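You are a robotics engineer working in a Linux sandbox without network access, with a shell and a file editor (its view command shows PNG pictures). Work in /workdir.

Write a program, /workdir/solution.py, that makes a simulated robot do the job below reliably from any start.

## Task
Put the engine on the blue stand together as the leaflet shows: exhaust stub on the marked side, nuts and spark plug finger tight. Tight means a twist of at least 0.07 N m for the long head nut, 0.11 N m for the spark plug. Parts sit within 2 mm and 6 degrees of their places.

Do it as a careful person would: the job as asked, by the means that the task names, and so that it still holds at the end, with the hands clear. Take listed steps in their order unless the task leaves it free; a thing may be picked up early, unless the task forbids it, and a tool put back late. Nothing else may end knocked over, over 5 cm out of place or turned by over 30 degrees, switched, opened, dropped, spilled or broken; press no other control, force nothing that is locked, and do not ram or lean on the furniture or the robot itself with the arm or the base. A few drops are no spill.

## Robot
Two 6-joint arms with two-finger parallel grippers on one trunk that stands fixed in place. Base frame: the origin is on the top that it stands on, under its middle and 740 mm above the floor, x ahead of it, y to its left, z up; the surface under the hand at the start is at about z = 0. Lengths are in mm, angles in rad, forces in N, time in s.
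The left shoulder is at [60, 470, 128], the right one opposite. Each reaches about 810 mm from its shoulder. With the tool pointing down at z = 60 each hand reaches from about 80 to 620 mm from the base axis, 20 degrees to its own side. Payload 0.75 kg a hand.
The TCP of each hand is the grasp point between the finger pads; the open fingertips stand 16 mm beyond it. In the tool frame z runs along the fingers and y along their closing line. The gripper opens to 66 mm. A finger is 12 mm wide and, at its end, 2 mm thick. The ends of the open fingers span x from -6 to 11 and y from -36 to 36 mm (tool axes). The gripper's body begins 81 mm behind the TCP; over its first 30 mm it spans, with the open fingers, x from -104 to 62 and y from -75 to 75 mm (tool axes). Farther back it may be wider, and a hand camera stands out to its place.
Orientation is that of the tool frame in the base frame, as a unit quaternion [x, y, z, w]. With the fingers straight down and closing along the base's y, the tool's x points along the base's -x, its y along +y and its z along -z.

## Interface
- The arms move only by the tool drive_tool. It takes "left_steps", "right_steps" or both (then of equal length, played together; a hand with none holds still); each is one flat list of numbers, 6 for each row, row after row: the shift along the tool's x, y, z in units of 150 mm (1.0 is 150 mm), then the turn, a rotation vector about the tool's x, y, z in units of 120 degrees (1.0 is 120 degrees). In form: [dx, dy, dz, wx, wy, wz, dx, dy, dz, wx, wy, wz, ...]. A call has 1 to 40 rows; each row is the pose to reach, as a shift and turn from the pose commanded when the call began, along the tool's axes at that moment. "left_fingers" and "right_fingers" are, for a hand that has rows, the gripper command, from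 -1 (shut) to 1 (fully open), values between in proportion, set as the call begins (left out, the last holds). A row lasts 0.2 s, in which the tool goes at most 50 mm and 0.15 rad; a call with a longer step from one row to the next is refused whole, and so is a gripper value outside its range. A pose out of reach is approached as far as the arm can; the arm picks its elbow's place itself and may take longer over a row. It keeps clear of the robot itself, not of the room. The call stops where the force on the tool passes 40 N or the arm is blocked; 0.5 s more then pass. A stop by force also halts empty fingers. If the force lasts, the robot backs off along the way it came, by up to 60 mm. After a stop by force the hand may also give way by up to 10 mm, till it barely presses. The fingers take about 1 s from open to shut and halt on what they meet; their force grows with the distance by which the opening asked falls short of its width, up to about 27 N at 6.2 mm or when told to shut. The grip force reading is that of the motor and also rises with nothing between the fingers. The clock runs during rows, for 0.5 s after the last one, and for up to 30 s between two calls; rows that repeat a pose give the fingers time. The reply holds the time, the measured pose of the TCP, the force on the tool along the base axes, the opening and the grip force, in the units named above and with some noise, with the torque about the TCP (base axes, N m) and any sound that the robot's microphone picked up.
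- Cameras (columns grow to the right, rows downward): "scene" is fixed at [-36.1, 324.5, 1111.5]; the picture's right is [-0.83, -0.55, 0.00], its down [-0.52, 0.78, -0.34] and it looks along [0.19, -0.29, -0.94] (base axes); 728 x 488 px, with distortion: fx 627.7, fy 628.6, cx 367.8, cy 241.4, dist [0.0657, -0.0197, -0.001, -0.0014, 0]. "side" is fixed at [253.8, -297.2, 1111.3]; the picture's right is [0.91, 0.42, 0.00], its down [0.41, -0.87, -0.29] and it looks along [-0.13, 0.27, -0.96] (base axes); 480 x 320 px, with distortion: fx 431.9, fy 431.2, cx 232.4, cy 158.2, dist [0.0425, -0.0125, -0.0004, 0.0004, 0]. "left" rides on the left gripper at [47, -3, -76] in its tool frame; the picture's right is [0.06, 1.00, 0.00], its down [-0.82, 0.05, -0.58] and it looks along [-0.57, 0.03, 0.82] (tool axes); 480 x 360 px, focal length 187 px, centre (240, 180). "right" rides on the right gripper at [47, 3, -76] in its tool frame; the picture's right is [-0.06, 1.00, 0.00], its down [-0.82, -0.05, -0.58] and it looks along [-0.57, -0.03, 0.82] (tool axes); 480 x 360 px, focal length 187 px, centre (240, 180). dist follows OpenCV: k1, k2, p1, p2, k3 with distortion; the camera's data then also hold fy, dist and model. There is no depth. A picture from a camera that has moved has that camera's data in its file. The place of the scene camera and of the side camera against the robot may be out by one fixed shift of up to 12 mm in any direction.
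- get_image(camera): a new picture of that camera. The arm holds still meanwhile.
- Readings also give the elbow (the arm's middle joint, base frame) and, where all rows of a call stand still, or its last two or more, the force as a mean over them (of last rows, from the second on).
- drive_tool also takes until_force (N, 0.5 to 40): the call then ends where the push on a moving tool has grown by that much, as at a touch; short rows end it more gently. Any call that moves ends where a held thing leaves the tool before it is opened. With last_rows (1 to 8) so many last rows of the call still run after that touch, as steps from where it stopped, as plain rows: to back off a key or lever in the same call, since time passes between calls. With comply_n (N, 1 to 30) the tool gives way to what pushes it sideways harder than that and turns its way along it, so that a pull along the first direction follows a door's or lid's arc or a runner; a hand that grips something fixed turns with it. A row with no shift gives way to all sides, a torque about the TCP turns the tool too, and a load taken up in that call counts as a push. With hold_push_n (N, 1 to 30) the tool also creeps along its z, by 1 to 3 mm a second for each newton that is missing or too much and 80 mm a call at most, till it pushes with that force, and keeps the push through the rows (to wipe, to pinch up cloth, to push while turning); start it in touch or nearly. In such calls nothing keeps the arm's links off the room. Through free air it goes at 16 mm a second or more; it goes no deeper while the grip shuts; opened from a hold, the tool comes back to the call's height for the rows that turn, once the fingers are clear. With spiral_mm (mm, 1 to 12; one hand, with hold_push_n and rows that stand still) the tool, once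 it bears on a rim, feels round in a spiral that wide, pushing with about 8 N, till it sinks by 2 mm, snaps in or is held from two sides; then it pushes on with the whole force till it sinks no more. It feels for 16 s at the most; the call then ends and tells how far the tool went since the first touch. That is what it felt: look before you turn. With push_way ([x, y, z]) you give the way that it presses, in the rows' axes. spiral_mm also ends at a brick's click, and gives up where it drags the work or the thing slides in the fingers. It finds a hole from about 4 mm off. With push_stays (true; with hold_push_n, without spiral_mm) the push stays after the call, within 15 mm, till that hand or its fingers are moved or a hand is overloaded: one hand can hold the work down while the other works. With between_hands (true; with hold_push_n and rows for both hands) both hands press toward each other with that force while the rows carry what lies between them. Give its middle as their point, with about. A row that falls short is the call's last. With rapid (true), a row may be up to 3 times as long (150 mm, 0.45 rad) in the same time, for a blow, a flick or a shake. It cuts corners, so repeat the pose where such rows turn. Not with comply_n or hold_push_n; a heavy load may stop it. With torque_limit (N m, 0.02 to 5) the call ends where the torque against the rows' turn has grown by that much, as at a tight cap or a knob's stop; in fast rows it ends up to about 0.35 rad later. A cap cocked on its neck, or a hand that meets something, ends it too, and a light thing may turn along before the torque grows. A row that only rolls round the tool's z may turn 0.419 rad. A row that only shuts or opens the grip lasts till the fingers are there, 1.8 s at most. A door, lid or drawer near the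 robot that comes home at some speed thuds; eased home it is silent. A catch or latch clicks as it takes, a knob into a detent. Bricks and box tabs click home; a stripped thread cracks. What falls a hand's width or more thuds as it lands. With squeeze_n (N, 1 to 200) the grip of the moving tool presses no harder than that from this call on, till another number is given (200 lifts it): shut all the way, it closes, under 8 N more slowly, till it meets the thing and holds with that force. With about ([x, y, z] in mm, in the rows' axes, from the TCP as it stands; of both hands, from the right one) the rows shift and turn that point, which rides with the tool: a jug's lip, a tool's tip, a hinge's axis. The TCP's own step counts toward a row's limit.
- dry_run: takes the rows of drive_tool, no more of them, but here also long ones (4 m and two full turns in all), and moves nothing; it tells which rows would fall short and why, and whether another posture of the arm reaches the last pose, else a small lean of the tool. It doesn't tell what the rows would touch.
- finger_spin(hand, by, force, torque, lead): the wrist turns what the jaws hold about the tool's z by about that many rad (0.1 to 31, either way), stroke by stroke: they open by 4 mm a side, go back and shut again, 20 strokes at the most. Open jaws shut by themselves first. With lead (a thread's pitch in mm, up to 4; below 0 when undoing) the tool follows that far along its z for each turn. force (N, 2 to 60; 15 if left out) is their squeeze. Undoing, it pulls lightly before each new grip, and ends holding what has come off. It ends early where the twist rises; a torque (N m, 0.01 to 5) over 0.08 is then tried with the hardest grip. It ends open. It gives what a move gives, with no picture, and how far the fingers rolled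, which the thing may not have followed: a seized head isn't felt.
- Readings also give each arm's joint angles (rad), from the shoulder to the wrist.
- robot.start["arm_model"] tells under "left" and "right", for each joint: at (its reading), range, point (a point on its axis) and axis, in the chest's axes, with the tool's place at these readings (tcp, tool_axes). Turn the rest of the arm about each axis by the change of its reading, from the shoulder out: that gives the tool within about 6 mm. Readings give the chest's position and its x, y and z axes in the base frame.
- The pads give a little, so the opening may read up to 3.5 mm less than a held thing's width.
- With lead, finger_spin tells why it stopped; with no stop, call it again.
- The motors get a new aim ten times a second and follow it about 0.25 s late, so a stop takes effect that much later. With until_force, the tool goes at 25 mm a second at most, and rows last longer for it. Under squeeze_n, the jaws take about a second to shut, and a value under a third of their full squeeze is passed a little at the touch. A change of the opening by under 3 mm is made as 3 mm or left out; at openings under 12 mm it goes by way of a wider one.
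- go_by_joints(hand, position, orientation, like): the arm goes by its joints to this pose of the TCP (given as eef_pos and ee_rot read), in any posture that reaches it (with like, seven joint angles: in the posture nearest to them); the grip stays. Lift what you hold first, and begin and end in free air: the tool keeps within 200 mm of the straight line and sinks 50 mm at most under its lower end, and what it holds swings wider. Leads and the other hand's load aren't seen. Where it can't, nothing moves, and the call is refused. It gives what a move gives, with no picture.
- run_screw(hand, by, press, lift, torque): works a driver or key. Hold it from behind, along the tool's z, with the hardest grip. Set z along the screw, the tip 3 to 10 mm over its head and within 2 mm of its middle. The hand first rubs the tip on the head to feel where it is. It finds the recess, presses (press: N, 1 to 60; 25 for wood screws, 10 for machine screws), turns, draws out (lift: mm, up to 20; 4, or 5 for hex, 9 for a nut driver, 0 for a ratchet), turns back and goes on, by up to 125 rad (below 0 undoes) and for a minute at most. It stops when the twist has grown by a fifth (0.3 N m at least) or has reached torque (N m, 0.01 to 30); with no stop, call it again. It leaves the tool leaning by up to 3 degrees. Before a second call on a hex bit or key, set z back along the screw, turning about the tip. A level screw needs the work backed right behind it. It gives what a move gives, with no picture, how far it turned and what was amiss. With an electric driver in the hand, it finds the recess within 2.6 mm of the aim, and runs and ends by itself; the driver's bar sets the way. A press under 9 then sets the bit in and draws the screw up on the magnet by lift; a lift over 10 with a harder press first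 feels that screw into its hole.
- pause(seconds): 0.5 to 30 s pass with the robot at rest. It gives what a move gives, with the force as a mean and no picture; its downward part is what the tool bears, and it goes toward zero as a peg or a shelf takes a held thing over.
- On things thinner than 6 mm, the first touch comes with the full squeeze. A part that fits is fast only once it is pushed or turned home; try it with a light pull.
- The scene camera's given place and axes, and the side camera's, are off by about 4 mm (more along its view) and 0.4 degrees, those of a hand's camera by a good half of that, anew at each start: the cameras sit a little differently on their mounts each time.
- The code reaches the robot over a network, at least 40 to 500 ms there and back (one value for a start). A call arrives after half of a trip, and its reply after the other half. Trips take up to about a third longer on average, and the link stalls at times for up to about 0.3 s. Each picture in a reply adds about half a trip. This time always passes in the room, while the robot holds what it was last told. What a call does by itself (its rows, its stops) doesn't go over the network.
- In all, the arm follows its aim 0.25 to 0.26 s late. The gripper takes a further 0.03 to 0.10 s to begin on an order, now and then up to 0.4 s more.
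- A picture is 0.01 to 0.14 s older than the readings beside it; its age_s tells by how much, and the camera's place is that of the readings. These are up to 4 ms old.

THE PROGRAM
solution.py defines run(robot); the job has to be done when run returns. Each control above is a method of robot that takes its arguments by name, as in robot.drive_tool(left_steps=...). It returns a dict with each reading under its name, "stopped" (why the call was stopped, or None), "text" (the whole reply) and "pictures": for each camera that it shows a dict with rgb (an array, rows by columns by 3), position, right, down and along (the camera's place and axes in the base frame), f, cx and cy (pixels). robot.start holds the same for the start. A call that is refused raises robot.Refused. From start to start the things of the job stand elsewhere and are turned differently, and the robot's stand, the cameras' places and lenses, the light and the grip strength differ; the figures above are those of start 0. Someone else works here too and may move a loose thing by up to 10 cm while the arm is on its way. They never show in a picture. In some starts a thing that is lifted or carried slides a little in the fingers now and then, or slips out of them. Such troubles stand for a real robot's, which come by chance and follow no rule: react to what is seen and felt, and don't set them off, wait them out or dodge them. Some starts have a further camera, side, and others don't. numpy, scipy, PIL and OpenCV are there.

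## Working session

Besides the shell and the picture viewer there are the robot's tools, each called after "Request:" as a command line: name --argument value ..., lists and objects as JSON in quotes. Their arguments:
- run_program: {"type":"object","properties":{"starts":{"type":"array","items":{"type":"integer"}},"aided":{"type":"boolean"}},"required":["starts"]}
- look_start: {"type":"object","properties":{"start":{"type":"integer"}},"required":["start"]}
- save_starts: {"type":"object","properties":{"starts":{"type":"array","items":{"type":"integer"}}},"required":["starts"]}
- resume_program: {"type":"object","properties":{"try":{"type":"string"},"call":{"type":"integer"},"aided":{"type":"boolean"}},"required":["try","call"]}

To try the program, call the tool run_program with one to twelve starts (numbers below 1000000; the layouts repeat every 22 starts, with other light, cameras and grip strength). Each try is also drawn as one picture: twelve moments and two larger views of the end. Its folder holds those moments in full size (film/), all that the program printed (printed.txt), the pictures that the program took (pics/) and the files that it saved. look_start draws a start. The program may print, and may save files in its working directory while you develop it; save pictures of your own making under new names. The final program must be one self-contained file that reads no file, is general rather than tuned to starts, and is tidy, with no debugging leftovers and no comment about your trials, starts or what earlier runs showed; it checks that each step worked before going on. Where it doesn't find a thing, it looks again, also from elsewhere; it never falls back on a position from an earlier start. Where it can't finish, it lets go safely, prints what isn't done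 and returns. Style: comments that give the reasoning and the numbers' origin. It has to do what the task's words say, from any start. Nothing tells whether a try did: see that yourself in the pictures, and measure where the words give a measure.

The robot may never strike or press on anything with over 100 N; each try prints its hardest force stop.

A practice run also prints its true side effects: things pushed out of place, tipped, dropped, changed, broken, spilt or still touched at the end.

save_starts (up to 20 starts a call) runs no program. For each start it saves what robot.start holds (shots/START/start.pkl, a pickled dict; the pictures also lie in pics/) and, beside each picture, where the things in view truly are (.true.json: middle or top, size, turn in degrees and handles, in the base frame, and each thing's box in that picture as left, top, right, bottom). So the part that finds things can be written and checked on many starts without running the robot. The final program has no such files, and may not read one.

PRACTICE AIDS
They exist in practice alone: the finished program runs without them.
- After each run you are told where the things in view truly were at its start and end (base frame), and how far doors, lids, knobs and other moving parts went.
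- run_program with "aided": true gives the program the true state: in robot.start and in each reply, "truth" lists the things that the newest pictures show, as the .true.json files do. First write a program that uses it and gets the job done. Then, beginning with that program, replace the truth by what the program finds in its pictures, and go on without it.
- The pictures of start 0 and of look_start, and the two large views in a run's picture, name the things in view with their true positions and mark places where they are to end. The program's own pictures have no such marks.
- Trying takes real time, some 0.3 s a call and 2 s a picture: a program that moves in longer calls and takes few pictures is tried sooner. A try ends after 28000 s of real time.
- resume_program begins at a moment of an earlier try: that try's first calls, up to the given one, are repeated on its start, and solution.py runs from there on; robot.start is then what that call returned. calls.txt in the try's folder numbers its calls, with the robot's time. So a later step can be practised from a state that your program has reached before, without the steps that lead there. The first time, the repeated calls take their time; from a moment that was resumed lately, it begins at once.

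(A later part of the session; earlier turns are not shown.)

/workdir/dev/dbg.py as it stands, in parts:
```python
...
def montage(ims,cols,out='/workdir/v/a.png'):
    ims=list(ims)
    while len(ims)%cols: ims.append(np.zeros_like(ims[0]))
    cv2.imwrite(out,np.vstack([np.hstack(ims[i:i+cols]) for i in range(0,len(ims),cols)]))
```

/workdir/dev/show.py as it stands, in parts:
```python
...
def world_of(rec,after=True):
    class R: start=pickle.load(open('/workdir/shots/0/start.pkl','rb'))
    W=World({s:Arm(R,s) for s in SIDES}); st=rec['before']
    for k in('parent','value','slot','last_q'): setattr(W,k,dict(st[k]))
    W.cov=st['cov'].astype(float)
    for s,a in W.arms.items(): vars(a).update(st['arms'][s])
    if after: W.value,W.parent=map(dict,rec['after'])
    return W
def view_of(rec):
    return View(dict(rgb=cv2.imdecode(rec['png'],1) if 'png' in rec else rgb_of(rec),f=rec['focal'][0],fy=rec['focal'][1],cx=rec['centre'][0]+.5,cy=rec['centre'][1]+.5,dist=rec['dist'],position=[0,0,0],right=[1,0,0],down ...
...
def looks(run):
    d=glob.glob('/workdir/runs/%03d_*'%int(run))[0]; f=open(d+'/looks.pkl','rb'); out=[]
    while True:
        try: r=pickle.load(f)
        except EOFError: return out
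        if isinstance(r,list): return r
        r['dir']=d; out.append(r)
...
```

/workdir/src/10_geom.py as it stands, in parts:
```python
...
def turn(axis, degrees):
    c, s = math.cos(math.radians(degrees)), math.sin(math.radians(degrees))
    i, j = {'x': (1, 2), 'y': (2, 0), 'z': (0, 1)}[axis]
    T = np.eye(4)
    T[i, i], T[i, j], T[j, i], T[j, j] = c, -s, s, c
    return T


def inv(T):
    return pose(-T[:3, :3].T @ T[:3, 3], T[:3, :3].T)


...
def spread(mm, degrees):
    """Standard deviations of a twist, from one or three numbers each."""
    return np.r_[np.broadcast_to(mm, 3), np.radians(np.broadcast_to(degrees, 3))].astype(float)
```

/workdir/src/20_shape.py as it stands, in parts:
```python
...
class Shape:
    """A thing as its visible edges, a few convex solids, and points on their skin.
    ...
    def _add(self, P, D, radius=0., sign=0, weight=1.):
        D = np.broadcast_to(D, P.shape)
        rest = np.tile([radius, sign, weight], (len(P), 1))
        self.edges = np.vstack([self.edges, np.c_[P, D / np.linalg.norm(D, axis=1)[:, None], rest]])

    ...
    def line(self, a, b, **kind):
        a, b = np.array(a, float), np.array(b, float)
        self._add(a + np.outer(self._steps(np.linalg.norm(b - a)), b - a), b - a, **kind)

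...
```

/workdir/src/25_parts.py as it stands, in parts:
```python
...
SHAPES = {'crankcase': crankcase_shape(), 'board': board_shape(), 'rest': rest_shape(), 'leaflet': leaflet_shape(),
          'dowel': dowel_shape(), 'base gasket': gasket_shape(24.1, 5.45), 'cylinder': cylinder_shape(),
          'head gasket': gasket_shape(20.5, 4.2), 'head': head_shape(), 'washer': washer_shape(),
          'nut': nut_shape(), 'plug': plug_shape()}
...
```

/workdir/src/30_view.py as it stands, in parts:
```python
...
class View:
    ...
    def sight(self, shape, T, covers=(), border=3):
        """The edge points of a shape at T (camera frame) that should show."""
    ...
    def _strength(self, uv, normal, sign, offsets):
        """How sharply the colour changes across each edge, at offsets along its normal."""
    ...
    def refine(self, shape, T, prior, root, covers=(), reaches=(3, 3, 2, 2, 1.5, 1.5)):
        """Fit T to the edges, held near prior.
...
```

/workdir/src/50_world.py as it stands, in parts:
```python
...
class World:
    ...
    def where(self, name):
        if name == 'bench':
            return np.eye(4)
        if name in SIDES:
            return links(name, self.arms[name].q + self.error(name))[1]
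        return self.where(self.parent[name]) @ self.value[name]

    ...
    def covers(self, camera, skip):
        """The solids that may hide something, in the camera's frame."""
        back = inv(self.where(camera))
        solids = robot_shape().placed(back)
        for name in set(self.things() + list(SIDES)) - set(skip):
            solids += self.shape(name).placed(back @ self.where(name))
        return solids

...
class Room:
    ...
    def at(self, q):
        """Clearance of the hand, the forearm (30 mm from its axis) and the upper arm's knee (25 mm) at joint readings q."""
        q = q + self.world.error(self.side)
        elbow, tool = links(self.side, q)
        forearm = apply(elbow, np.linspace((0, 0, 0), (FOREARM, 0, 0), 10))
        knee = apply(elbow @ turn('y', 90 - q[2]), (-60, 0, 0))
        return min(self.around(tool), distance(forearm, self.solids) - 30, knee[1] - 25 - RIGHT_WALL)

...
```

```bash
cd /workdir && sed -n '/mark plug/,$p' runs/024_start22/printed.txt | grep -v -e "see . crank" -e "see . cyl" -e "see . head" | cut -c1-170 | head -90; cd dev; RAW=1 BOX="(120,60,360,300)" SZ=480 python3 show.py 24 766 770 779 783 798 804 829 850
```

```text
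== mark plug call 761 t 1324.2 real 1111 cpu 63 10:19:01
plan plug 10 right 0 3.064781227880429 25.000000000000004 -0.42261826174069955
   #762 t1326 r fingers 30.8 -> 30.4 force 0.1 moved [ 1.1  2.3 -7.9]
   #763 t1331 r n19 by [-141.34 -291.   -169.47] miss [ 3.44  1.3  -2.73] dq [-0.48  0.71 -0.13 -0.38 -0.54 -1.1 ] F [ 0.4 -0.6  2.2]
   #764 see r right 0.60 moved [0. 0. 0. 0. 0. 0.]
   #764 see r board+ 0.61 moved [-0.11 -0.67 -0.07 -0.13  0.02 -0.09]
   #764 see r plug 10 0.43 moved [-0.06 -0.06  0.06  0.03 -0.04  0.1 ]
   #765 t1333 r n3 by [ -3.73  -1.14 -24.15] miss [ 1.53  1.14 -1.65] dq [ 0.07  0.49 -0.18 -0.38 -0.34 -0.67] F [ 0.7 -1.1  1.8]
   #766 see r board+ 0.55 moved [-0.48  0.02  0.04 -0.01  0.1  -0.08]
   #766 see r plug 10 0.37 moved [0. 0. 0. 0. 0. 0.]
   #767 t1336 r n8 by [ -1.19  -0.72 -16.48] miss [ 0.69  1.72 -0.92] dq [ 0.12  0.44 -0.29 -0.14 -0.2  -0.31] F [1.6 0.4 0.5]
   #768 see r board+ 0.55 moved [-0.31  0.06  0.17  0.01  0.07 -0.03]
   #768 see r plug 10 0.41 moved [-0.01  0.    0.07  0.04 -0.    0.15]
take miss [ 1.94 -0.53  0.3 ]
   #769 t1338 r fingers 0.0 -> 19.7 force 27.1 moved [-0.1 -0.1 -0.1]
   #770 see r board 0.75 moved [ 0.02  0.01 -0.02 -0.   -0.   -0.03]
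   #770 see r plug 10 0.47 moved [-0.31  0.32 -0.05  0.02 -0.23  0.19]
   #771 t1340 r n5 by [-0.66 -0.14 40.15] miss [ 0.86 -0.16 -0.25] dq [ 0.07 -0.05  0.02 -0.32 -0.12  0.09] F [ 0.4 -0.3 -3. ]
   #772 see r plug 10 0.47 moved [ 0.07  0.07  0.02  0.16 -0.37  0.08]
   #774 t1348 r n25 by [116.53 307.72 191.77] miss [-4.93 -4.22  9.33] dq [ 0.23 -1.25  0.28  0.23  0.44  0.08] F [ 0.9 -1.2  0.3]
   #775 see r plug 10 0.53 moved [ 0.11  0.58 -0.02  0.38  0.37  0.06]
   #776 t1351 r n3 by [  5.26   4.45 -28.7 ] miss [-2.16 -1.55 -1.  ] dq [ 0.04 -0.05  0.28  0.29  0.44  0.31] F [-0.2  0.2  1.2]
   #777 t1352 r n3 by [ 2.27  1.62 -5.52] miss [-0.27 -0.32 -1.48] dq [-0.1   0.4  -0.35  0.31  0.62  0.44] F [2.5 5.7 1.4]
   #778 see r plug 10 0.56 moved [ 0.19  0.05  0.05 -0.21 -0.38  0.26]
over [ 0.84 -0.66 14.5 ] 1.24902800921954
   #779 t1356 r n11 by [ 0.18  0.37 -8.05] miss [-0.88 -0.77  4.65] dq [ 0.06 -0.39 -0.23 -0.02  0.19  0.1 ] F [3.7 3.7 3.4]
   #780 see r plug 10 0.53 moved [ 0.19  0.04 -0.05  0.28 -0.21 -0.55]
after [ 0.52 -0.64 -1.66] 0.5600265652305751 [3.7 3.7 3.4]
   #781 t1358 r n2 by [-0.18 -0.11 10.03] miss [-1.62 -0.89  0.67] dq [ 0.1  -0.03 -0.11  0.07  0.43  0.08] F [-2.2 -5.4 -2.5]
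   #782 t1360 r n3 by [ 2.61  1.79 -5.52] miss [-0.91 -0.99  3.32] dq [ 0.05 -0.07 -0.55 -0.01  0.65  0.31] F [2.9 4.3 1.1]
   #783 see r plug 10 0.54 moved [ 0.08  0.02  0.   -0.22 -0.18  0.29]
over [ 0.72 -1.05 19.39] 0.3607307584089801
   #784 t1364 r n11 by [  0.97   0.93 -13.  ] miss [ 0.53 -0.73  1.6 ] dq [-0.11 -0.21  0.05  0.04  0.    0.11] F [1.6 4.9 2.1]
   #785 see r plug 10 0.53 moved [ 0.07 -0.05 -0.05  0.2  -0.14 -0.62]
after [ 0.75  0.25 -4.37] 0.24192806701652864 [1.6 4.9 2.1]
== mark set call 785 t 1364.0 real 1173 cpu 69 10:20:04
   #786 t1366 r fingers 30.8 -> 30.7 force 0.0 moved [ 0.  -0.2  0.1]
   #787 see r plug 10 0.48 moved [ 0.12 -0.07 -1.53  0.44  0.46  0.11]
let go [ 0.12 -0.07 -1.52] 0.6394391531833656
   #788 t1368 r n1 by [ 2.09 -2.28  6.28] miss [-0.69 -0.52  2.12] dq [ 0.04 -0.19 -0.09  0.    0.13  0.09] F [-0.5  1.4 -0.6]
   #789 t1370 r n4 by [-0.6 -0.4 34.3] miss [-0.5 -0.3  0.4] dq [ 0.03 -0.07  0.04  0.03  0.05  0.05] F [-2.  -5.8 -3.4]
   #790 see r plug 10 0.46 moved [ 0.01 -0.04 -0.01  0.08 -0.32 -0.03]
clear [ 0.13 -0.11 -1.57] 0.5369338689171157
== mark screw call 790 t 1369.8 real 1183 cpu 70 10:20:14
stance left 0.0 -170 170
   #792 t1378 r n25 by [  74.9 -337.2   64.6] miss [ 1.8  0.2 -2.8] dq [-0.22  0.22  0.38  0.04 -0.34 -0.09] F [2.7 1.3 2.5]
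   #793 t1379 l fingers 31.0 -> 31.3 force 0.0 moved [-2.2  1.6  0.3]
   #794 t1383 l n16 by [ -92.91 -448.37  -73.42] miss [ 0.21 -2.13 -2.78] dq [-0.22  0.72 -0.67  0.71  0.21 -0.35] F [-2.   5.8 -3.8]
   #795 see l plug 10 0.41 moved [-0.01 -0.05 -0.15  0.31  0.08 -0.02]
   #795 see l plug 10 0.64 moved [  0.04  -0.09  -0.16   0.15   0.36 -29.84]
   #797 t1387 l n4 by [ -1.21   2.34 -13.5 ] miss [ 2.41 -0.14 -1.7 ] dq [-0.28  0.45 -0.4   0.01  0.27 -0.58] F [ 2.5 -6.3  3. ]
   #798 see l plug 10 0.61 moved [-0.01 -0.12 -0.49  0.15 -0.15 -0.24]
   #799 t1390 l n6 by [ -2.02   1.1  -22.76] miss [1.32 0.5  1.36] dq [-0.17 -0.19  0.04  0.   -0.12 -0.01] F [ 2.8 -5.7  2.4]
   #800 see l plug 10 0.56 moved [-0.06 -0.06 -0.21 -0.07  0.16 -0.13]
   centre [1.44 0.6  1.44] askew 0.1 height 5.51
   #801 t1392 l fingers 0.0 -> 22.6 force 27.0 moved [-0.5  0.4  0.1]
   stroke 290 twist -0.06 width 22.6 False
   #803 t1397 l fingers 31.0 -> 30.6 force 0.1 moved [ 0.5 -1.   0. ]
   #805 see l plug 10 0.61 moved [-0.03 -0.03 -0.07 -0.02 -0.01 -0.68]
   centre [1.34 0.43 3.62] askew -0.0 height 4.44
   #806 t1403 l n1 by [-1.14 -0.9  -3.61] miss [ 1.34 -0.1  -0.99] dq [-0.2  -0.12  0.39  0.11 -0.48  0.01] F [ 1.  -2.5  1.2]
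   #807 see l plug 10 0.58 moved [ 0.04  0.05 -0.05 -0.13  0.16 -0.06]
   centre [ 0.45  0.81 -1.39] askew 0.1 height 4.30
   #808 t1405 l fingers 0.0 -> 22.6 force 27.1 moved [-0.8  0.5 -1.1]
   stroke 300 twist -0.06 width 22.6 False
   #810 t1410 l fingers 31.0 -> 30.6 force 0.1 moved [ 0.5 -0.1  0.2]
   #812 see l plug 10 0.59 moved [-0.06  0.02 -0.17  0.06 -0.1   0.3 ]
   centre [0.48 0.28 0.06] askew -1.3 height 3.15
   #813 t1416 l fingers 0.0 -> 22.6 force 27.5 moved [-0.3  0.2  0.2]
   stroke 299 twist -0.07 width 22.6 False
   #815 t1421 l fingers 31.0 -> 30.6 force 0.0 moved [-0.1 -0.1  0.1]
   #817 see l plug 10 0.56 moved [ 0.01  0.01 -0.07 -0.02  0.05  0.68]
   centre [ 0.9  -0.31  1.24] askew -1.6 height 2.07
   #818 t1427 l fingers 0.0 -> 22.6 force 26.5 moved [ 0.  -0.2  0.2]
   stroke 300 twist -0.06 width 22.6 False
   #820 t1432 l fingers 31.0 -> 30.6 force 0.0 moved [-0.1  0.   0.1]
   #822 see l plug 10 0.52 moved [-0.01  0.02 -0.03 -0.09 -0.04  0.63]
   centre [ 0.68 -0.03  3.94] askew -1.3 height 1.02
   #823 t1438 l n2 by [-0.52 -0.52 -3.94] miss [-0.48  0.42  0.44] dq [-0.1  -0.02 -0.05  0.33  0.18 -0.04] F [ 1.6 -5.4  2.7]
   #824 see l plug 10 0.56 moved [ 0.03  0.02 -0.1   0.03  0.11  0.2 ]
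   centre [ 0.04 -0.48  0.57] askew -0.4 height 0.94
   #825 t1440 l fingers 0.0 -> 22.6 force 27.1 moved [ 0.4 -0.3 -0.6]
   stroke 302 twist -0.07 width 22.6 False
   #827 t1448 l fingers 31.0 -> 30.6 force 0.0 moved [-0.3  0.3  0.2]
   #829 see l plug 10 0.61 moved [-0.01 -0.04 -0.09 -0.05 -0.07  0.21]
   centre [1.17 0.01 0.91] askew -0.8 height -0.19
   #830 t1454 l fingers 0.0 -> 22.6 force 27.6 moved [-0.4  0.   0.2]
   stroke 300 twist -0.19 width 22.6 False
   #832 t1462 l fingers 31.0 -> 30.6 force 0.0 moved [-0.1  0.   0. ]
   #834 see l plug 10 0.56 moved [-0.   -0.02 -0.08 -0.13  0.1   0.58]
```

View /workdir/v/a.png

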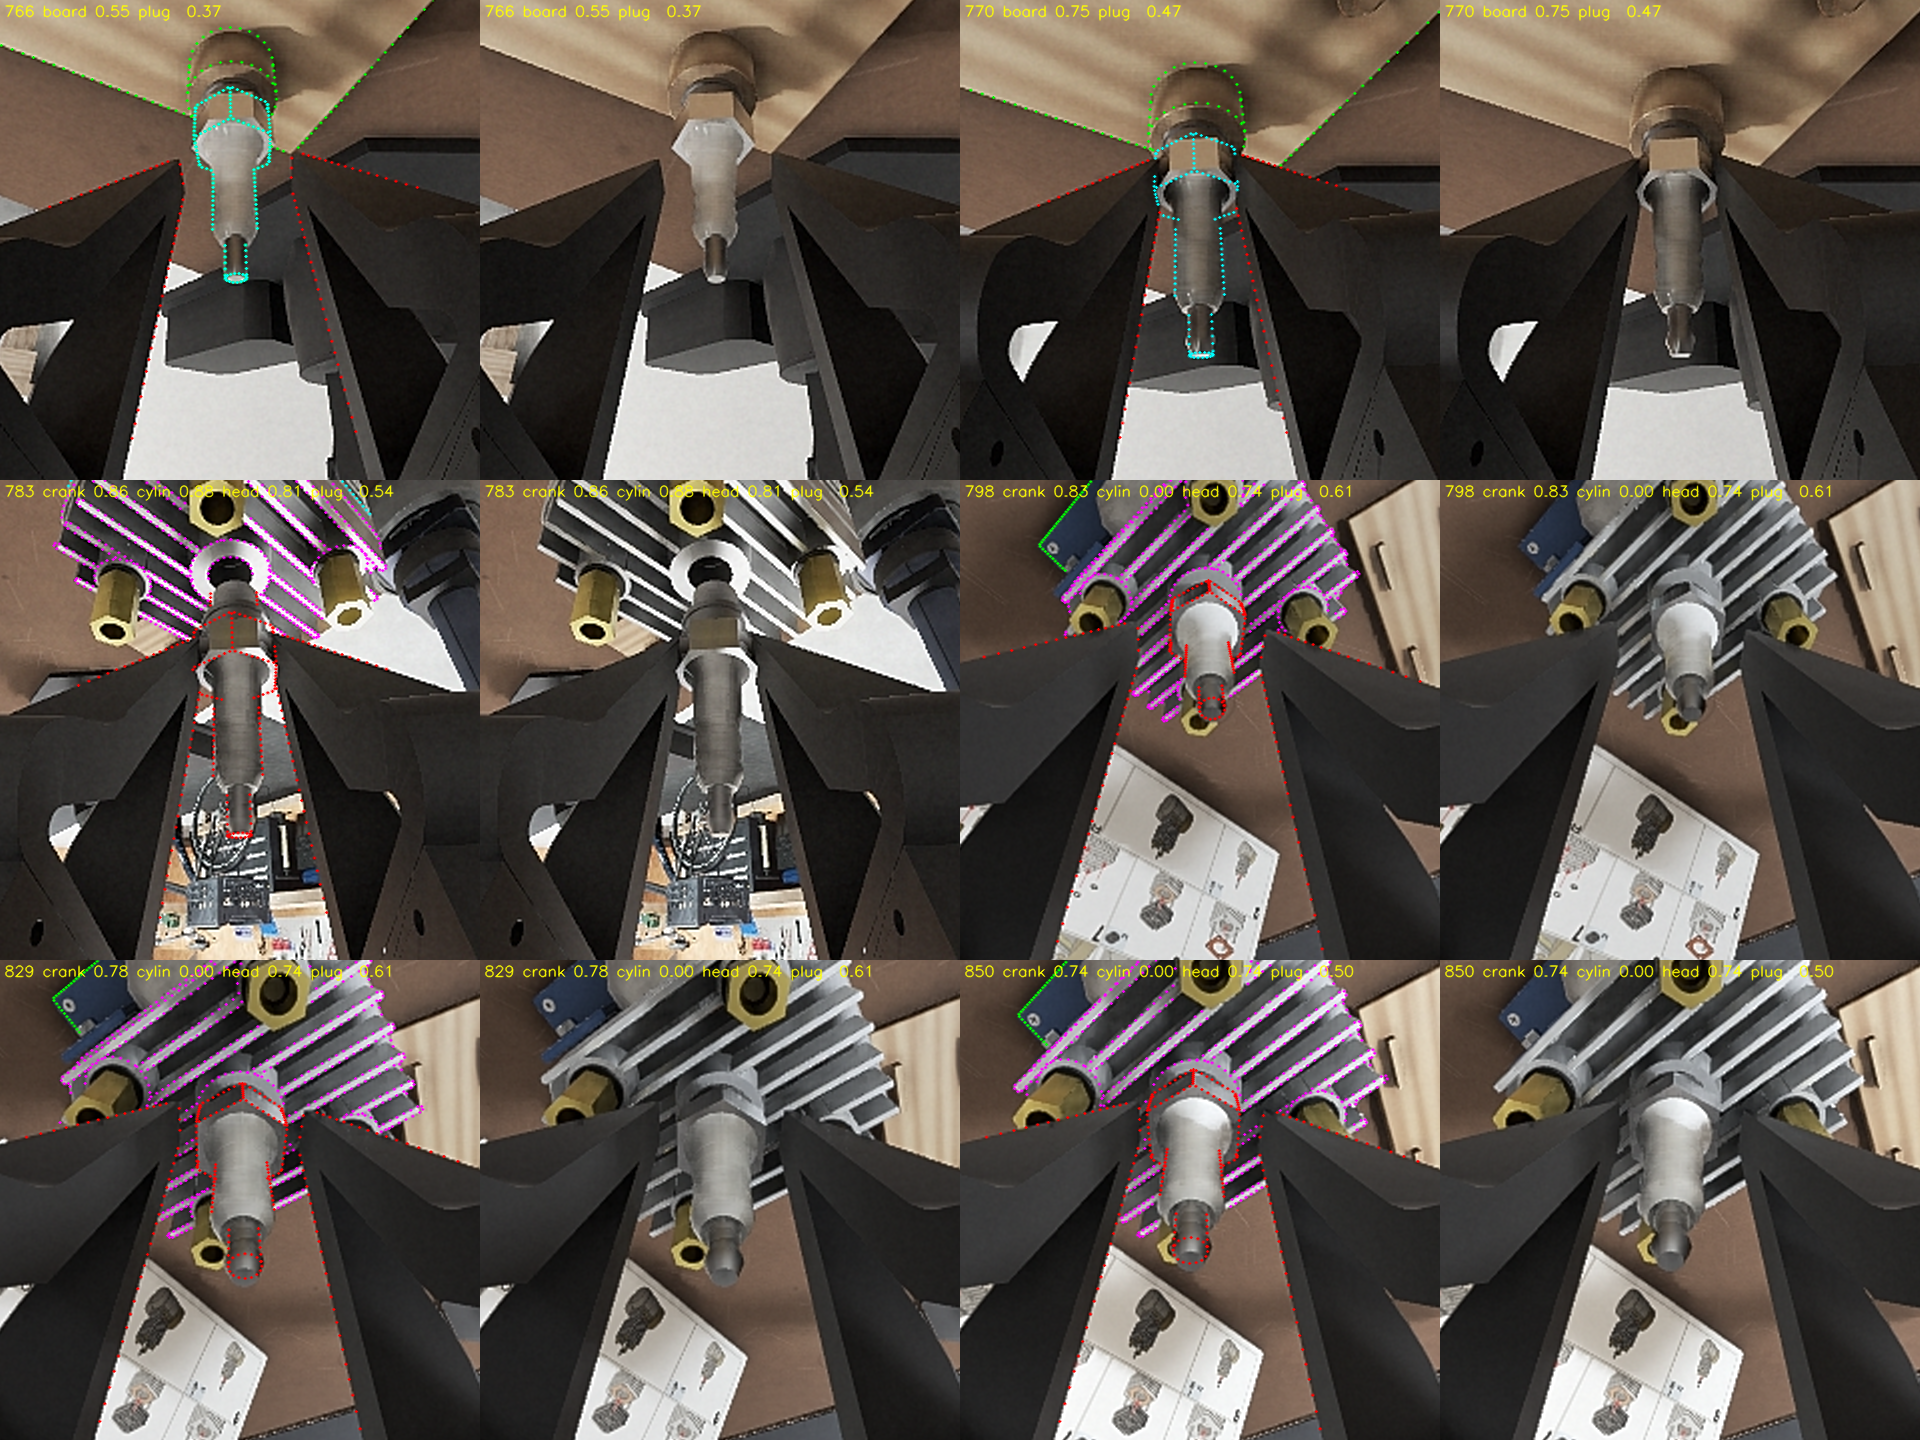

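```bash
cd /workdir/dev && cat > prof.py <<'E'
from show import *
np.set_printoptions(suppress=True,precision=2,linewidth=200)
L=[r for r in looks(24) if r['call']>=764 and any(n=='plug 10' for n,o,s in r['seen'])]
RS=np.arange(1,14,.2); ZS=np.arange(-3,78,.4)
rod=np.zeros((2,len(ZS),len(RS))); cir=np.zeros((2,len(ZS),len(RS)))
seen=set()
for rec in L:
    if rec['call'] in seen or rec['call']>815: continue
    seen.add(rec['call'])
    W=world_of(rec); v=view_of(rec); c=rec['camera']; T=inv(W.where(c))@W.where('plug 10')
    if rec['call']<795: T=T@turn('z',30)
    cov=W.covers(c,['plug 10'])
    T,share,_=v.refine(SHAPES['plug'],T,T,np.diag(1/spread(.3,(.5,.5,5))),cov)
    print(rec['call'],round(share,2))
    if rec['call']>790: continue
    for out,kind_ in((rod,0),(cir,1)):
        for i,z in enumerate(ZS):
            s=Shape(1.2); idx=[]
            for j,r in enumerate(RS):
                n=len(s.edges)
                if kind_: 
                    a0=math.degrees(math.atan2(*inv(T)[1::-1,3])); a=np.radians(a0+np.linspace(-50,50,7)); s._add(np.c_[r*np.cos(a),r*np.sin(a),z+0*a],np.c_[-np.sin(a),np.cos(a),0*a])
                else: s.rod(0,0,r,z-.2,z+.2,solid=False)
                s.edges[n:,7]=j
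            P,uv,normal,j,w=v.sight(s,T,cov)
            if len(P)==0: continue
            g=v._strength(uv,normal,0*j,np.array([0.]))[:,0]
            np.add.at(out[0,i],j.astype(int),g/(g+15)); np.add.at(out[1,i],j.astype(int),1)
ims=[]
for out in(rod,cir):
    m=out[0]/np.maximum(out[1],1); im=cv2.applyColorMap(np.clip(m*330,0,255).astype(np.uint8)[::-1],cv2.COLORMAP_INFERNO)
    im=cv2.resize(im,None,fx=8,fy=5,interpolation=cv2.INTER_NEAREST)
    for z in range(0,78,5): y=int((ZS[-1]-z)/.4*5+2); cv2.line(im,(0,y),(12,y),(0,255,0)); cv2.putText(im,str(z),(14,y+4),0,.4,(0,255,0))
    for r in range(1,14): x=int((r-1)/.2*8+4); cv2.line(im,(x,0),(x,10),(0,255,0)); cv2.putText(im,str(r),(x,22),0,.4,(0,255,0))
    ims.append(im)
montage(ims,2)
E
python3 prof.py
```

```text
764 0.56
766 0.53
768 0.55
770 0.6
772 0.59
775 0.54
778 0.57
780 0.53
783 0.56
785 0.52
787 0.53
790 0.57
795 0.65
798 0.62
800 0.57
805 0.61
807 0.58
812 0.6
```

View /workdir/v/a.png

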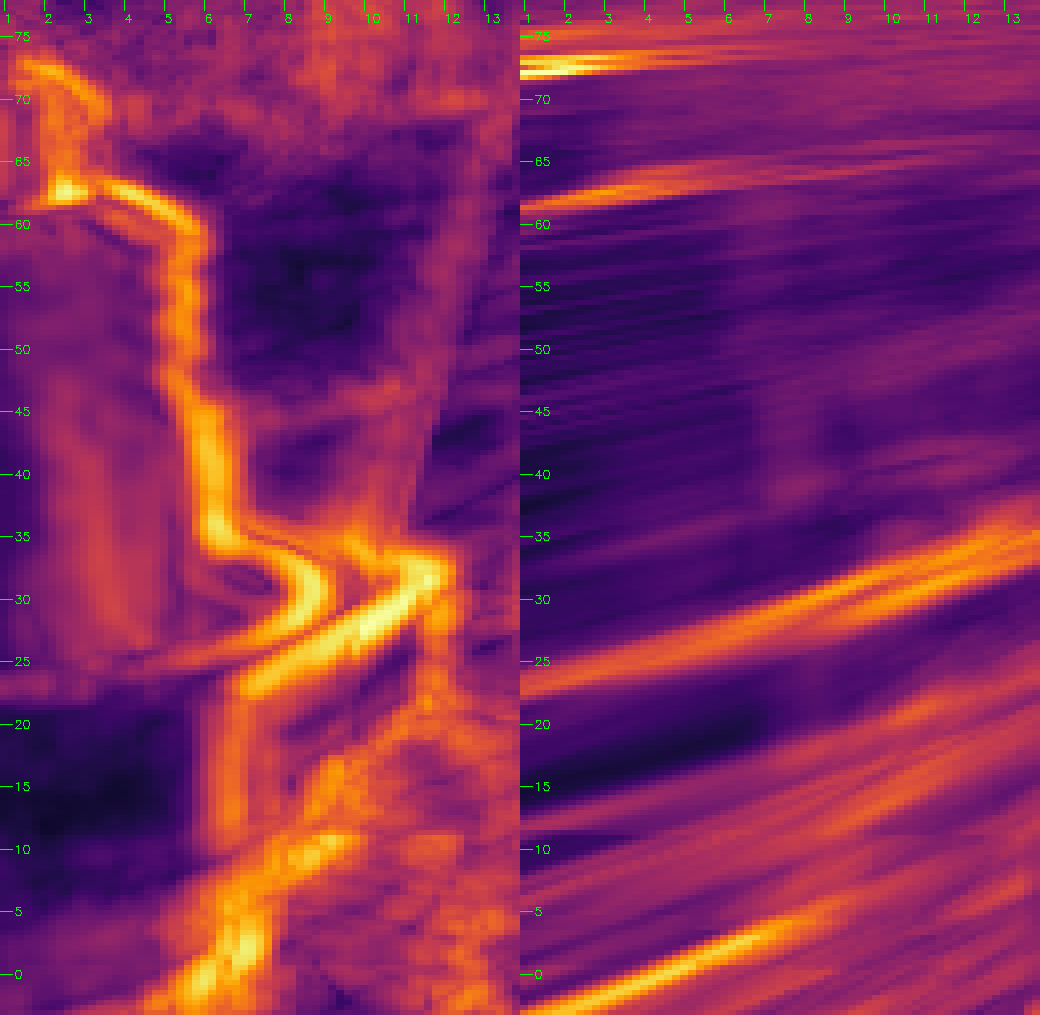

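```bash
cd /workdir && grep -v " see " runs/024_start22/printed.txt | awk '/#730 /,/#765 /' | cut -c1-200; grep -E "n[0-9]+ by" runs/024_start22/printed.txt | awk '/#39[0-9] /,/#660 /' | cut -c1-170
```

```text
   #391 t712 l n15 by [ -67.42 -425.04  -80.25] miss [-0.98  1.04 -1.75] dq [ 0.04 -0.4   0.99  0.07 -0.43 -0.41] F [-1.2  5.6 -4.1]
   #394 t716 l n4 by [ -0.05   0.36 -14.5 ] miss [-0.05 -0.46 -0.8 ] dq [ 0.    0.18 -0.12  0.05  0.07  0.16] F [ 1.7 -5.4  2.2]
   #396 t719 l n6 by [  0.17   0.65 -23.41] miss [-0.27 -0.15  0.21] dq [ 0.01  0.15 -0.27  0.06  0.27  0.12] F [ 2.6 -6.1  1.9]
   #408 t743 l n1 by [-0.68  0.34 -2.11] miss [0.58 0.26 0.51] dq [-0.22 -0.11  0.06  0.32 -0.1  -0.12] F [ 2.1 -6.2  1.9]
   #425 t776 l n1 by [-0.92  0.39 -2.31] miss [ 0.82  0.41 -0.09] dq [-0.17 -0.04  0.07  0.13 -0.05  0.05] F [ 2.2 -5.4  1.8]
   #437 t805 l n1 by [ 1.04  3.44 -0.98] miss [-0.84 -0.44 -0.62] dq [ 0.2   0.09 -0.02 -0.19  0.03  0.13] F [ 2.2 -4.6  1.6]
   #459 t830 l n2 by [-3.92 -3.56  0.36] miss [ 1.22  0.06 -0.86] dq [-0.16  0.2  -0.13  0.03  0.1  -0.22] F [-1.3  4.8 -2.7]
   #467 t840 l n1 by [ 1.14  2.26 -0.49] miss [-0.14  1.44 -0.91] dq [-0.08 -0.13  0.37  0.08  0.03  0.88] F [ 0.4 -3.6  1.1]
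   #469 t842 l n1 by [-0.23 -2.38  0.75] miss [-0.37 -0.32 -1.15] dq [ 0.14  0.2  -0.09 -0.19  0.13  0.58] F [-2.   5.6 -1.3]
   #483 t860 l n12 by [-0.58 -1.45 46.49] miss [ 0.38 -1.35 -1.29] dq [-0.04  0.5  -0.55  0.13  0.25  0.6 ] F [1.1 0.4 1.3]
   #485 t863 l n2 by [-46.89 -45.72   1.79] miss [-1.61  0.42 -0.29] dq [ 0.12 -0.23  0.46  0.12 -0.11  0.1 ] F [-1.4  5.6 -2.3]
   #488 t867 l n5 by [  1.14   1.32 -16.45] miss [ 1.76 -0.12  0.65] dq [-0.14  0.54 -1.06 -0.14  0.73  0.32] F [ 2.4 -8.2  3.1]
   #490 t870 l n7 by [ -1.64   0.41 -24.62] miss [ 0.24 -0.31  1.32] dq [ 0.   -0.07 -0.14 -0.06 -0.05  0.08] F [ 2.4 -6.5  2.6]
   #497 t883 l n1 by [-0.09 -0.05 -2.35] miss [-0.01 -0.25 -1.15] dq [-0.01  0.07  0.11  0.04 -0.1  -0.04] F [ 0.5 -1.4  2.5]
   #514 t919 l n1 by [ 0.72  0.02 -2.21] miss [-0.32 -0.22  0.91] dq [-0.11  0.   -0.17  0.38  0.08  0.1 ] F [ 0.6 -3.7  1.5]
   #526 t945 l n1 by [ 1.16 -0.99 -2.75] miss [ 0.24  0.39 -0.55] dq [-0.08  0.06  0.01  0.11  0.11  0.28] F [ 1.3 -1.9  2.3]
   #539 t970 l n1 by [1.63 3.31 0.87] miss [-0.43 -1.01 -2.47] dq [ 0.03 -0.19  0.79  0.12 -0.91  0.05] F [ 0.9 -6.7  2.1]
   #541 t972 l n1 by [0.73 0.91 2.49] miss [ 0.37 -0.61 -1.79] dq [-0.    0.    0.35 -0.06 -0.44 -0.14] F [-1.3  5.8 -1.9]
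   #559 t994 l n12 by [-1.62 -2.24 47.6 ] miss [-0.08 -0.66 -2.  ] dq [-0.    0.42 -0.32  0.09  0.25 -0.11] F [-2.   5.8 -4.1]
   #561 t997 l n3 by [-0.25 48.9   2.35] miss [-0.55 -1.   -0.55] dq [ 0.11  0.24 -0.26 -0.02  0.09  0.26] F [ 1.5 -6.2  2.9]
   #564 t1001 l n4 by [  0.33   0.7  -15.61] miss [ 1.17 -0.3   0.51] dq [-0.13  0.25 -0.48 -0.02  0.32 -0.16] F [ 1.1 -5.7  1.9]
   #566 t1004 l n7 by [ -1.19   0.53 -24.5 ] miss [1.19 0.27 0.6 ] dq [-0.15 -0.25  0.25 -0.02 -0.35 -0.01] F [ 1.1 -5.1  2.2]
   #588 t1049 l n1 by [-0.48  1.16 -2.6 ] miss [-0.02 -0.16  0.5 ] dq [ 0.   -0.19  0.18  0.01 -0.29  0.15] F [-0.4  3.2 -1.7]
   #605 t1092 l n1 by [ 1.66  2.47 -1.79] miss [-1.36  0.53 -0.21] dq [ 0.16 -0.16  0.28 -0.01 -0.07 -0.17] F [ 1.5 -4.7  1.5]
   #627 t1116 l n2 by [-3.03 -3.57 -0.1 ] miss [-0.57 -0.53 -0.3 ] dq [ 0.08 -0.16  0.3   0.03 -0.43  0.09] F [-0.3  4.8 -2.7]
   #635 t1127 l n1 by [ 2.84  1.89 -0.56] miss [-0.64  1.41 -0.84] dq [ 0.03  0.06  0.08 -0.01  0.4  -0.31] F [ 1.7 -4.8  0.9]
   #650 t1147 l n12 by [-5.38 -3.99 46.6 ] miss [ 0.28  0.49 -1.5 ] dq [-0.1   0.31 -0.17  0.11  0.44  0.  ] F [-0.3  5.2 -3. ]
   #651 t1151 l n15 by [123.2 423.8  79.3] miss [-4.4 -2.2  2.7] dq [ 1.59 -0.7   0.06 -1.37  0.44  0.67] F [ 2.6 -0.2  2.5]
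   #654 t1161 r n38 by [-52.68 323.17 -79.84] miss [ 0.98  2.33 -1.16] dq [-0.12  1.28 -2.17  0.3   0.77  0.07] F [0.9 2.3 1.4]
   #657 t1165 r n3 by [ -1.27  -2.56 -11.16] miss [-0.13  0.16  5.06] dq [ 0.07 -0.39 -0.34 -0.13 -0.17 -0.08] F [2.7 6.2 3.8]
   #659 t1168 r n8 by [  0.07  -0.1  -30.33] miss [0.13 0.   2.63] dq [-0.   -0.61  0.54 -0.03 -0.68  0.15] F [2.2 6.  1.7]
   #661 t1170 r n1 by [-0.27 -0.1  -2.86] miss [0.47 0.2  3.86] dq [-0.01 -0.18 -0.45 -0.08  0.07 -0.29] F [-1.9 -4.9 -2.7]
   #663 t1171 r n1 by [-0.53 -0.24 -3.9 ] miss [ 0.83 -0.46 -2.2 ] dq [-0.08 -0.26  0.88 -0.08 -0.63 -0.01] F [1.9 1.4 2.2]
   #665 t1173 r n1 by [-0.69  0.12  2.52] miss [-0.91  0.38  1.88] dq [ 0.15 -0.02 -0.34 -0.08  0.17  0.12] F [-1.7 -5.1 -3.1]
   #672 t1186 r n1 by [ 0.02 -1.19 -3.72] miss [-0.22  0.79  0.62] dq [ 0.07  0.09 -0.27 -0.04  0.02  0.39] F [3.1 6.7 2.5]
   #679 t1198 r n1 by [ 0.31 -1.25 -2.58] miss [-0.21  1.05  0.58] dq [ 0.03  0.2  -0.45  0.1   0.12 -0.04] F [2.1 5.1 1.4]
   #686 t1211 r n1 by [ 0.76 -0.57 -2.56] miss [-0.76  0.27  0.86] dq [ 0.03  0.23 -0.56  0.18  0.46 -0.07] F [1.8 6.3 2.6]
   #693 t1224 r n2 by [ 1.03  0.81 -4.21] miss [-0.43 -0.11  0.71] dq [-0.05  0.03 -0.19  0.24  0.2   0.16] F [1.2 5.1 1.7]
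   #700 t1236 r n1 by [ 0.34 -0.09 -2.78] miss [ 1.36 -0.41 -1.12] dq [-0.06  0.11  0.03 -0.27  0.03 -0.01] F [2.1 4.4 3.1]
   #712 t1266 r n2 by [-3.85 -2.54 -0.68] miss [ 0.25 -0.46  0.78] dq [-0.07 -0.1   0.01  0.06  0.04  0.19] F [2.6 6.1 1.2]
   #734 t1291 r n2 by [ 6.42  2.66 -3.18] miss [-1.52 -0.56  1.58] dq [ 0.21 -0.33  0.25 -0.17 -0.05  0.02] F [-1.5 -5.2 -2.8]
   #742 t1301 r n1 by [-2.69 -2.16 -0.22] miss [-0.01  1.16 -2.68] dq [ 0.06  0.11  0.34 -0.05 -0.47 -0.29] F [2.3 6.7 1.9]
   #744 t1303 r n1 by [ 0.24 -1.21  2.41] miss [-0.64  0.51 -0.21] dq [ 0.1  -0.26  0.48 -0.04 -0.53 -0.42] F [1.1 2.1 0. ]
   #761 t1324 r n11 by [ 4.44  0.43 40.47] miss [ 0.36  0.87 -2.17] dq [-0.03 -0.28  0.99  0.05 -0.75 -0.43] F [-2.2 -4.6 -3.1]
   #763 t1331 r n19 by [-141.34 -291.   -169.47] miss [ 3.44  1.3  -2.73] dq [-0.48  0.71 -0.13 -0.38 -0.54 -1.1 ] F [ 0.4 -0.6  2.2]
   #765 t1333 r n3 by [ -3.73  -1.14 -24.15] miss [ 1.53  1.14 -1.65] dq [ 0.07  0.49 -0.18 -0.38 -0.34 -0.67] F [ 0.7 -1.1  1.8]
   #767 t1336 r n8 by [ -1.19  -0.72 -16.48] miss [ 0.69  1.72 -0.92] dq [ 0.12  0.44 -0.29 -0.14 -0.2  -0.31] F [1.6 0.4 0.5]
   #771 t1340 r n5 by [-0.66 -0.14 40.15] miss [ 0.86 -0.16 -0.25] dq [ 0.07 -0.05  0.02 -0.32 -0.12  0.09] F [ 0.4 -0.3 -3. ]
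   #774 t1348 r n25 by [116.53 307.72 191.77] miss [-4.93 -4.22  9.33] dq [ 0.23 -1.25  0.28  0.23  0.44  0.08] F [ 0.9 -1.2  0.3]
   #776 t1351 r n3 by [  5.26   4.45 -28.7 ] miss [-2.16 -1.55 -1.  ] dq [ 0.04 -0.05  0.28  0.29  0.44  0.31] F [-0.2  0.2  1.2]
   #777 t1352 r n3 by [ 2.27  1.62 -5.52] miss [-0.27 -0.32 -1.48] dq [-0.1   0.4  -0.35  0.31  0.62  0.44] F [2.5 5.7 1.4]
   #779 t1356 r n11 by [ 0.18  0.37 -8.05] miss [-0.88 -0.77  4.65] dq [ 0.06 -0.39 -0.23 -0.02  0.19  0.1 ] F [3.7 3.7 3.4]
   #781 t1358 r n2 by [-0.18 -0.11 10.03] miss [-1.62 -0.89  0.67] dq [ 0.1  -0.03 -0.11  0.07  0.43  0.08] F [-2.2 -5.4 -2.5]
   #782 t1360 r n3 by [ 2.61  1.79 -5.52] miss [-0.91 -0.99  3.32] dq [ 0.05 -0.07 -0.55 -0.01  0.65  0.31] F [2.9 4.3 1.1]
   #784 t1364 r n11 by [  0.97   0.93 -13.  ] miss [ 0.53 -0.73  1.6 ] dq [-0.11 -0.21  0.05  0.04  0.    0.11] F [1.6 4.9 2.1]
   #788 t1368 r n1 by [ 2.09 -2.28  6.28] miss [-0.69 -0.52  2.12] dq [ 0.04 -0.19 -0.09  0.    0.13  0.09] F [-0.5  1.4 -0.6]
   #789 t1370 r n4 by [-0.6 -0.4 34.3] miss [-0.5 -0.3  0.4] dq [ 0.03 -0.07  0.04  0.03  0.05  0.05] F [-2.  -5.8 -3.4]
   #792 t1378 r n25 by [  74.9 -337.2   64.6] miss [ 1.8  0.2 -2.8] dq [-0.22  0.22  0.38  0.04 -0.34 -0.09] F [2.7 1.3 2.5]
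   #794 t1383 l n16 by [ -92.91 -448.37  -73.42] miss [ 0.21 -2.13 -2.78] dq [-0.22  0.72 -0.67  0.71  0.21 -0.35] F [-2.   5.8 -3.8]
   #797 t1387 l n4 by [ -1.21   2.34 -13.5 ] miss [ 2.41 -0.14 -1.7 ] dq [-0.28  0.45 -0.4   0.01  0.27 -0.58] F [ 2.5 -6.3  3. ]
   #799 t1390 l n6 by [ -2.02   1.1  -22.76] miss [1.32 0.5  1.36] dq [-0.17 -0.19  0.04  0.   -0.12 -0.01] F [ 2.8 -5.7  2.4]
   #806 t1403 l n1 by [-1.14 -0.9  -3.61] miss [ 1.34 -0.1  -0.99] dq [-0.2  -0.12  0.39  0.11 -0.48  0.01] F [ 1.  -2.5  1.2]
   #823 t1438 l n2 by [-0.52 -0.52 -3.94] miss [-0.48  0.42  0.44] dq [-0.1  -0.02 -0.05  0.33  0.18 -0.04] F [ 1.6 -5.4  2.7]
   #835 t1468 l n1 by [ 0.97  2.67 -1.95] miss [2.93 1.23 0.05] dq [-0.43  0.26 -0.42  0.09  0.52 -0.02] F [ 1.3 -6.3  1.8]
   #837 t1470 l n1 by [-3.04 -0.89 -0.04] miss [-1.16 -0.21  0.04] dq [ 0.17  0.02 -0.05 -0.07  0.09 -0.06] F [ 3.2 -5.6  1.9]
   #851 t1487 l n12 by [-2.11 -5.53 44.  ] miss [ 0.21 -0.37  0.7 ] dq [-0.12  0.45 -0.92  0.27  0.59 -0.02] F [-1.9  6.  -3.8]
```

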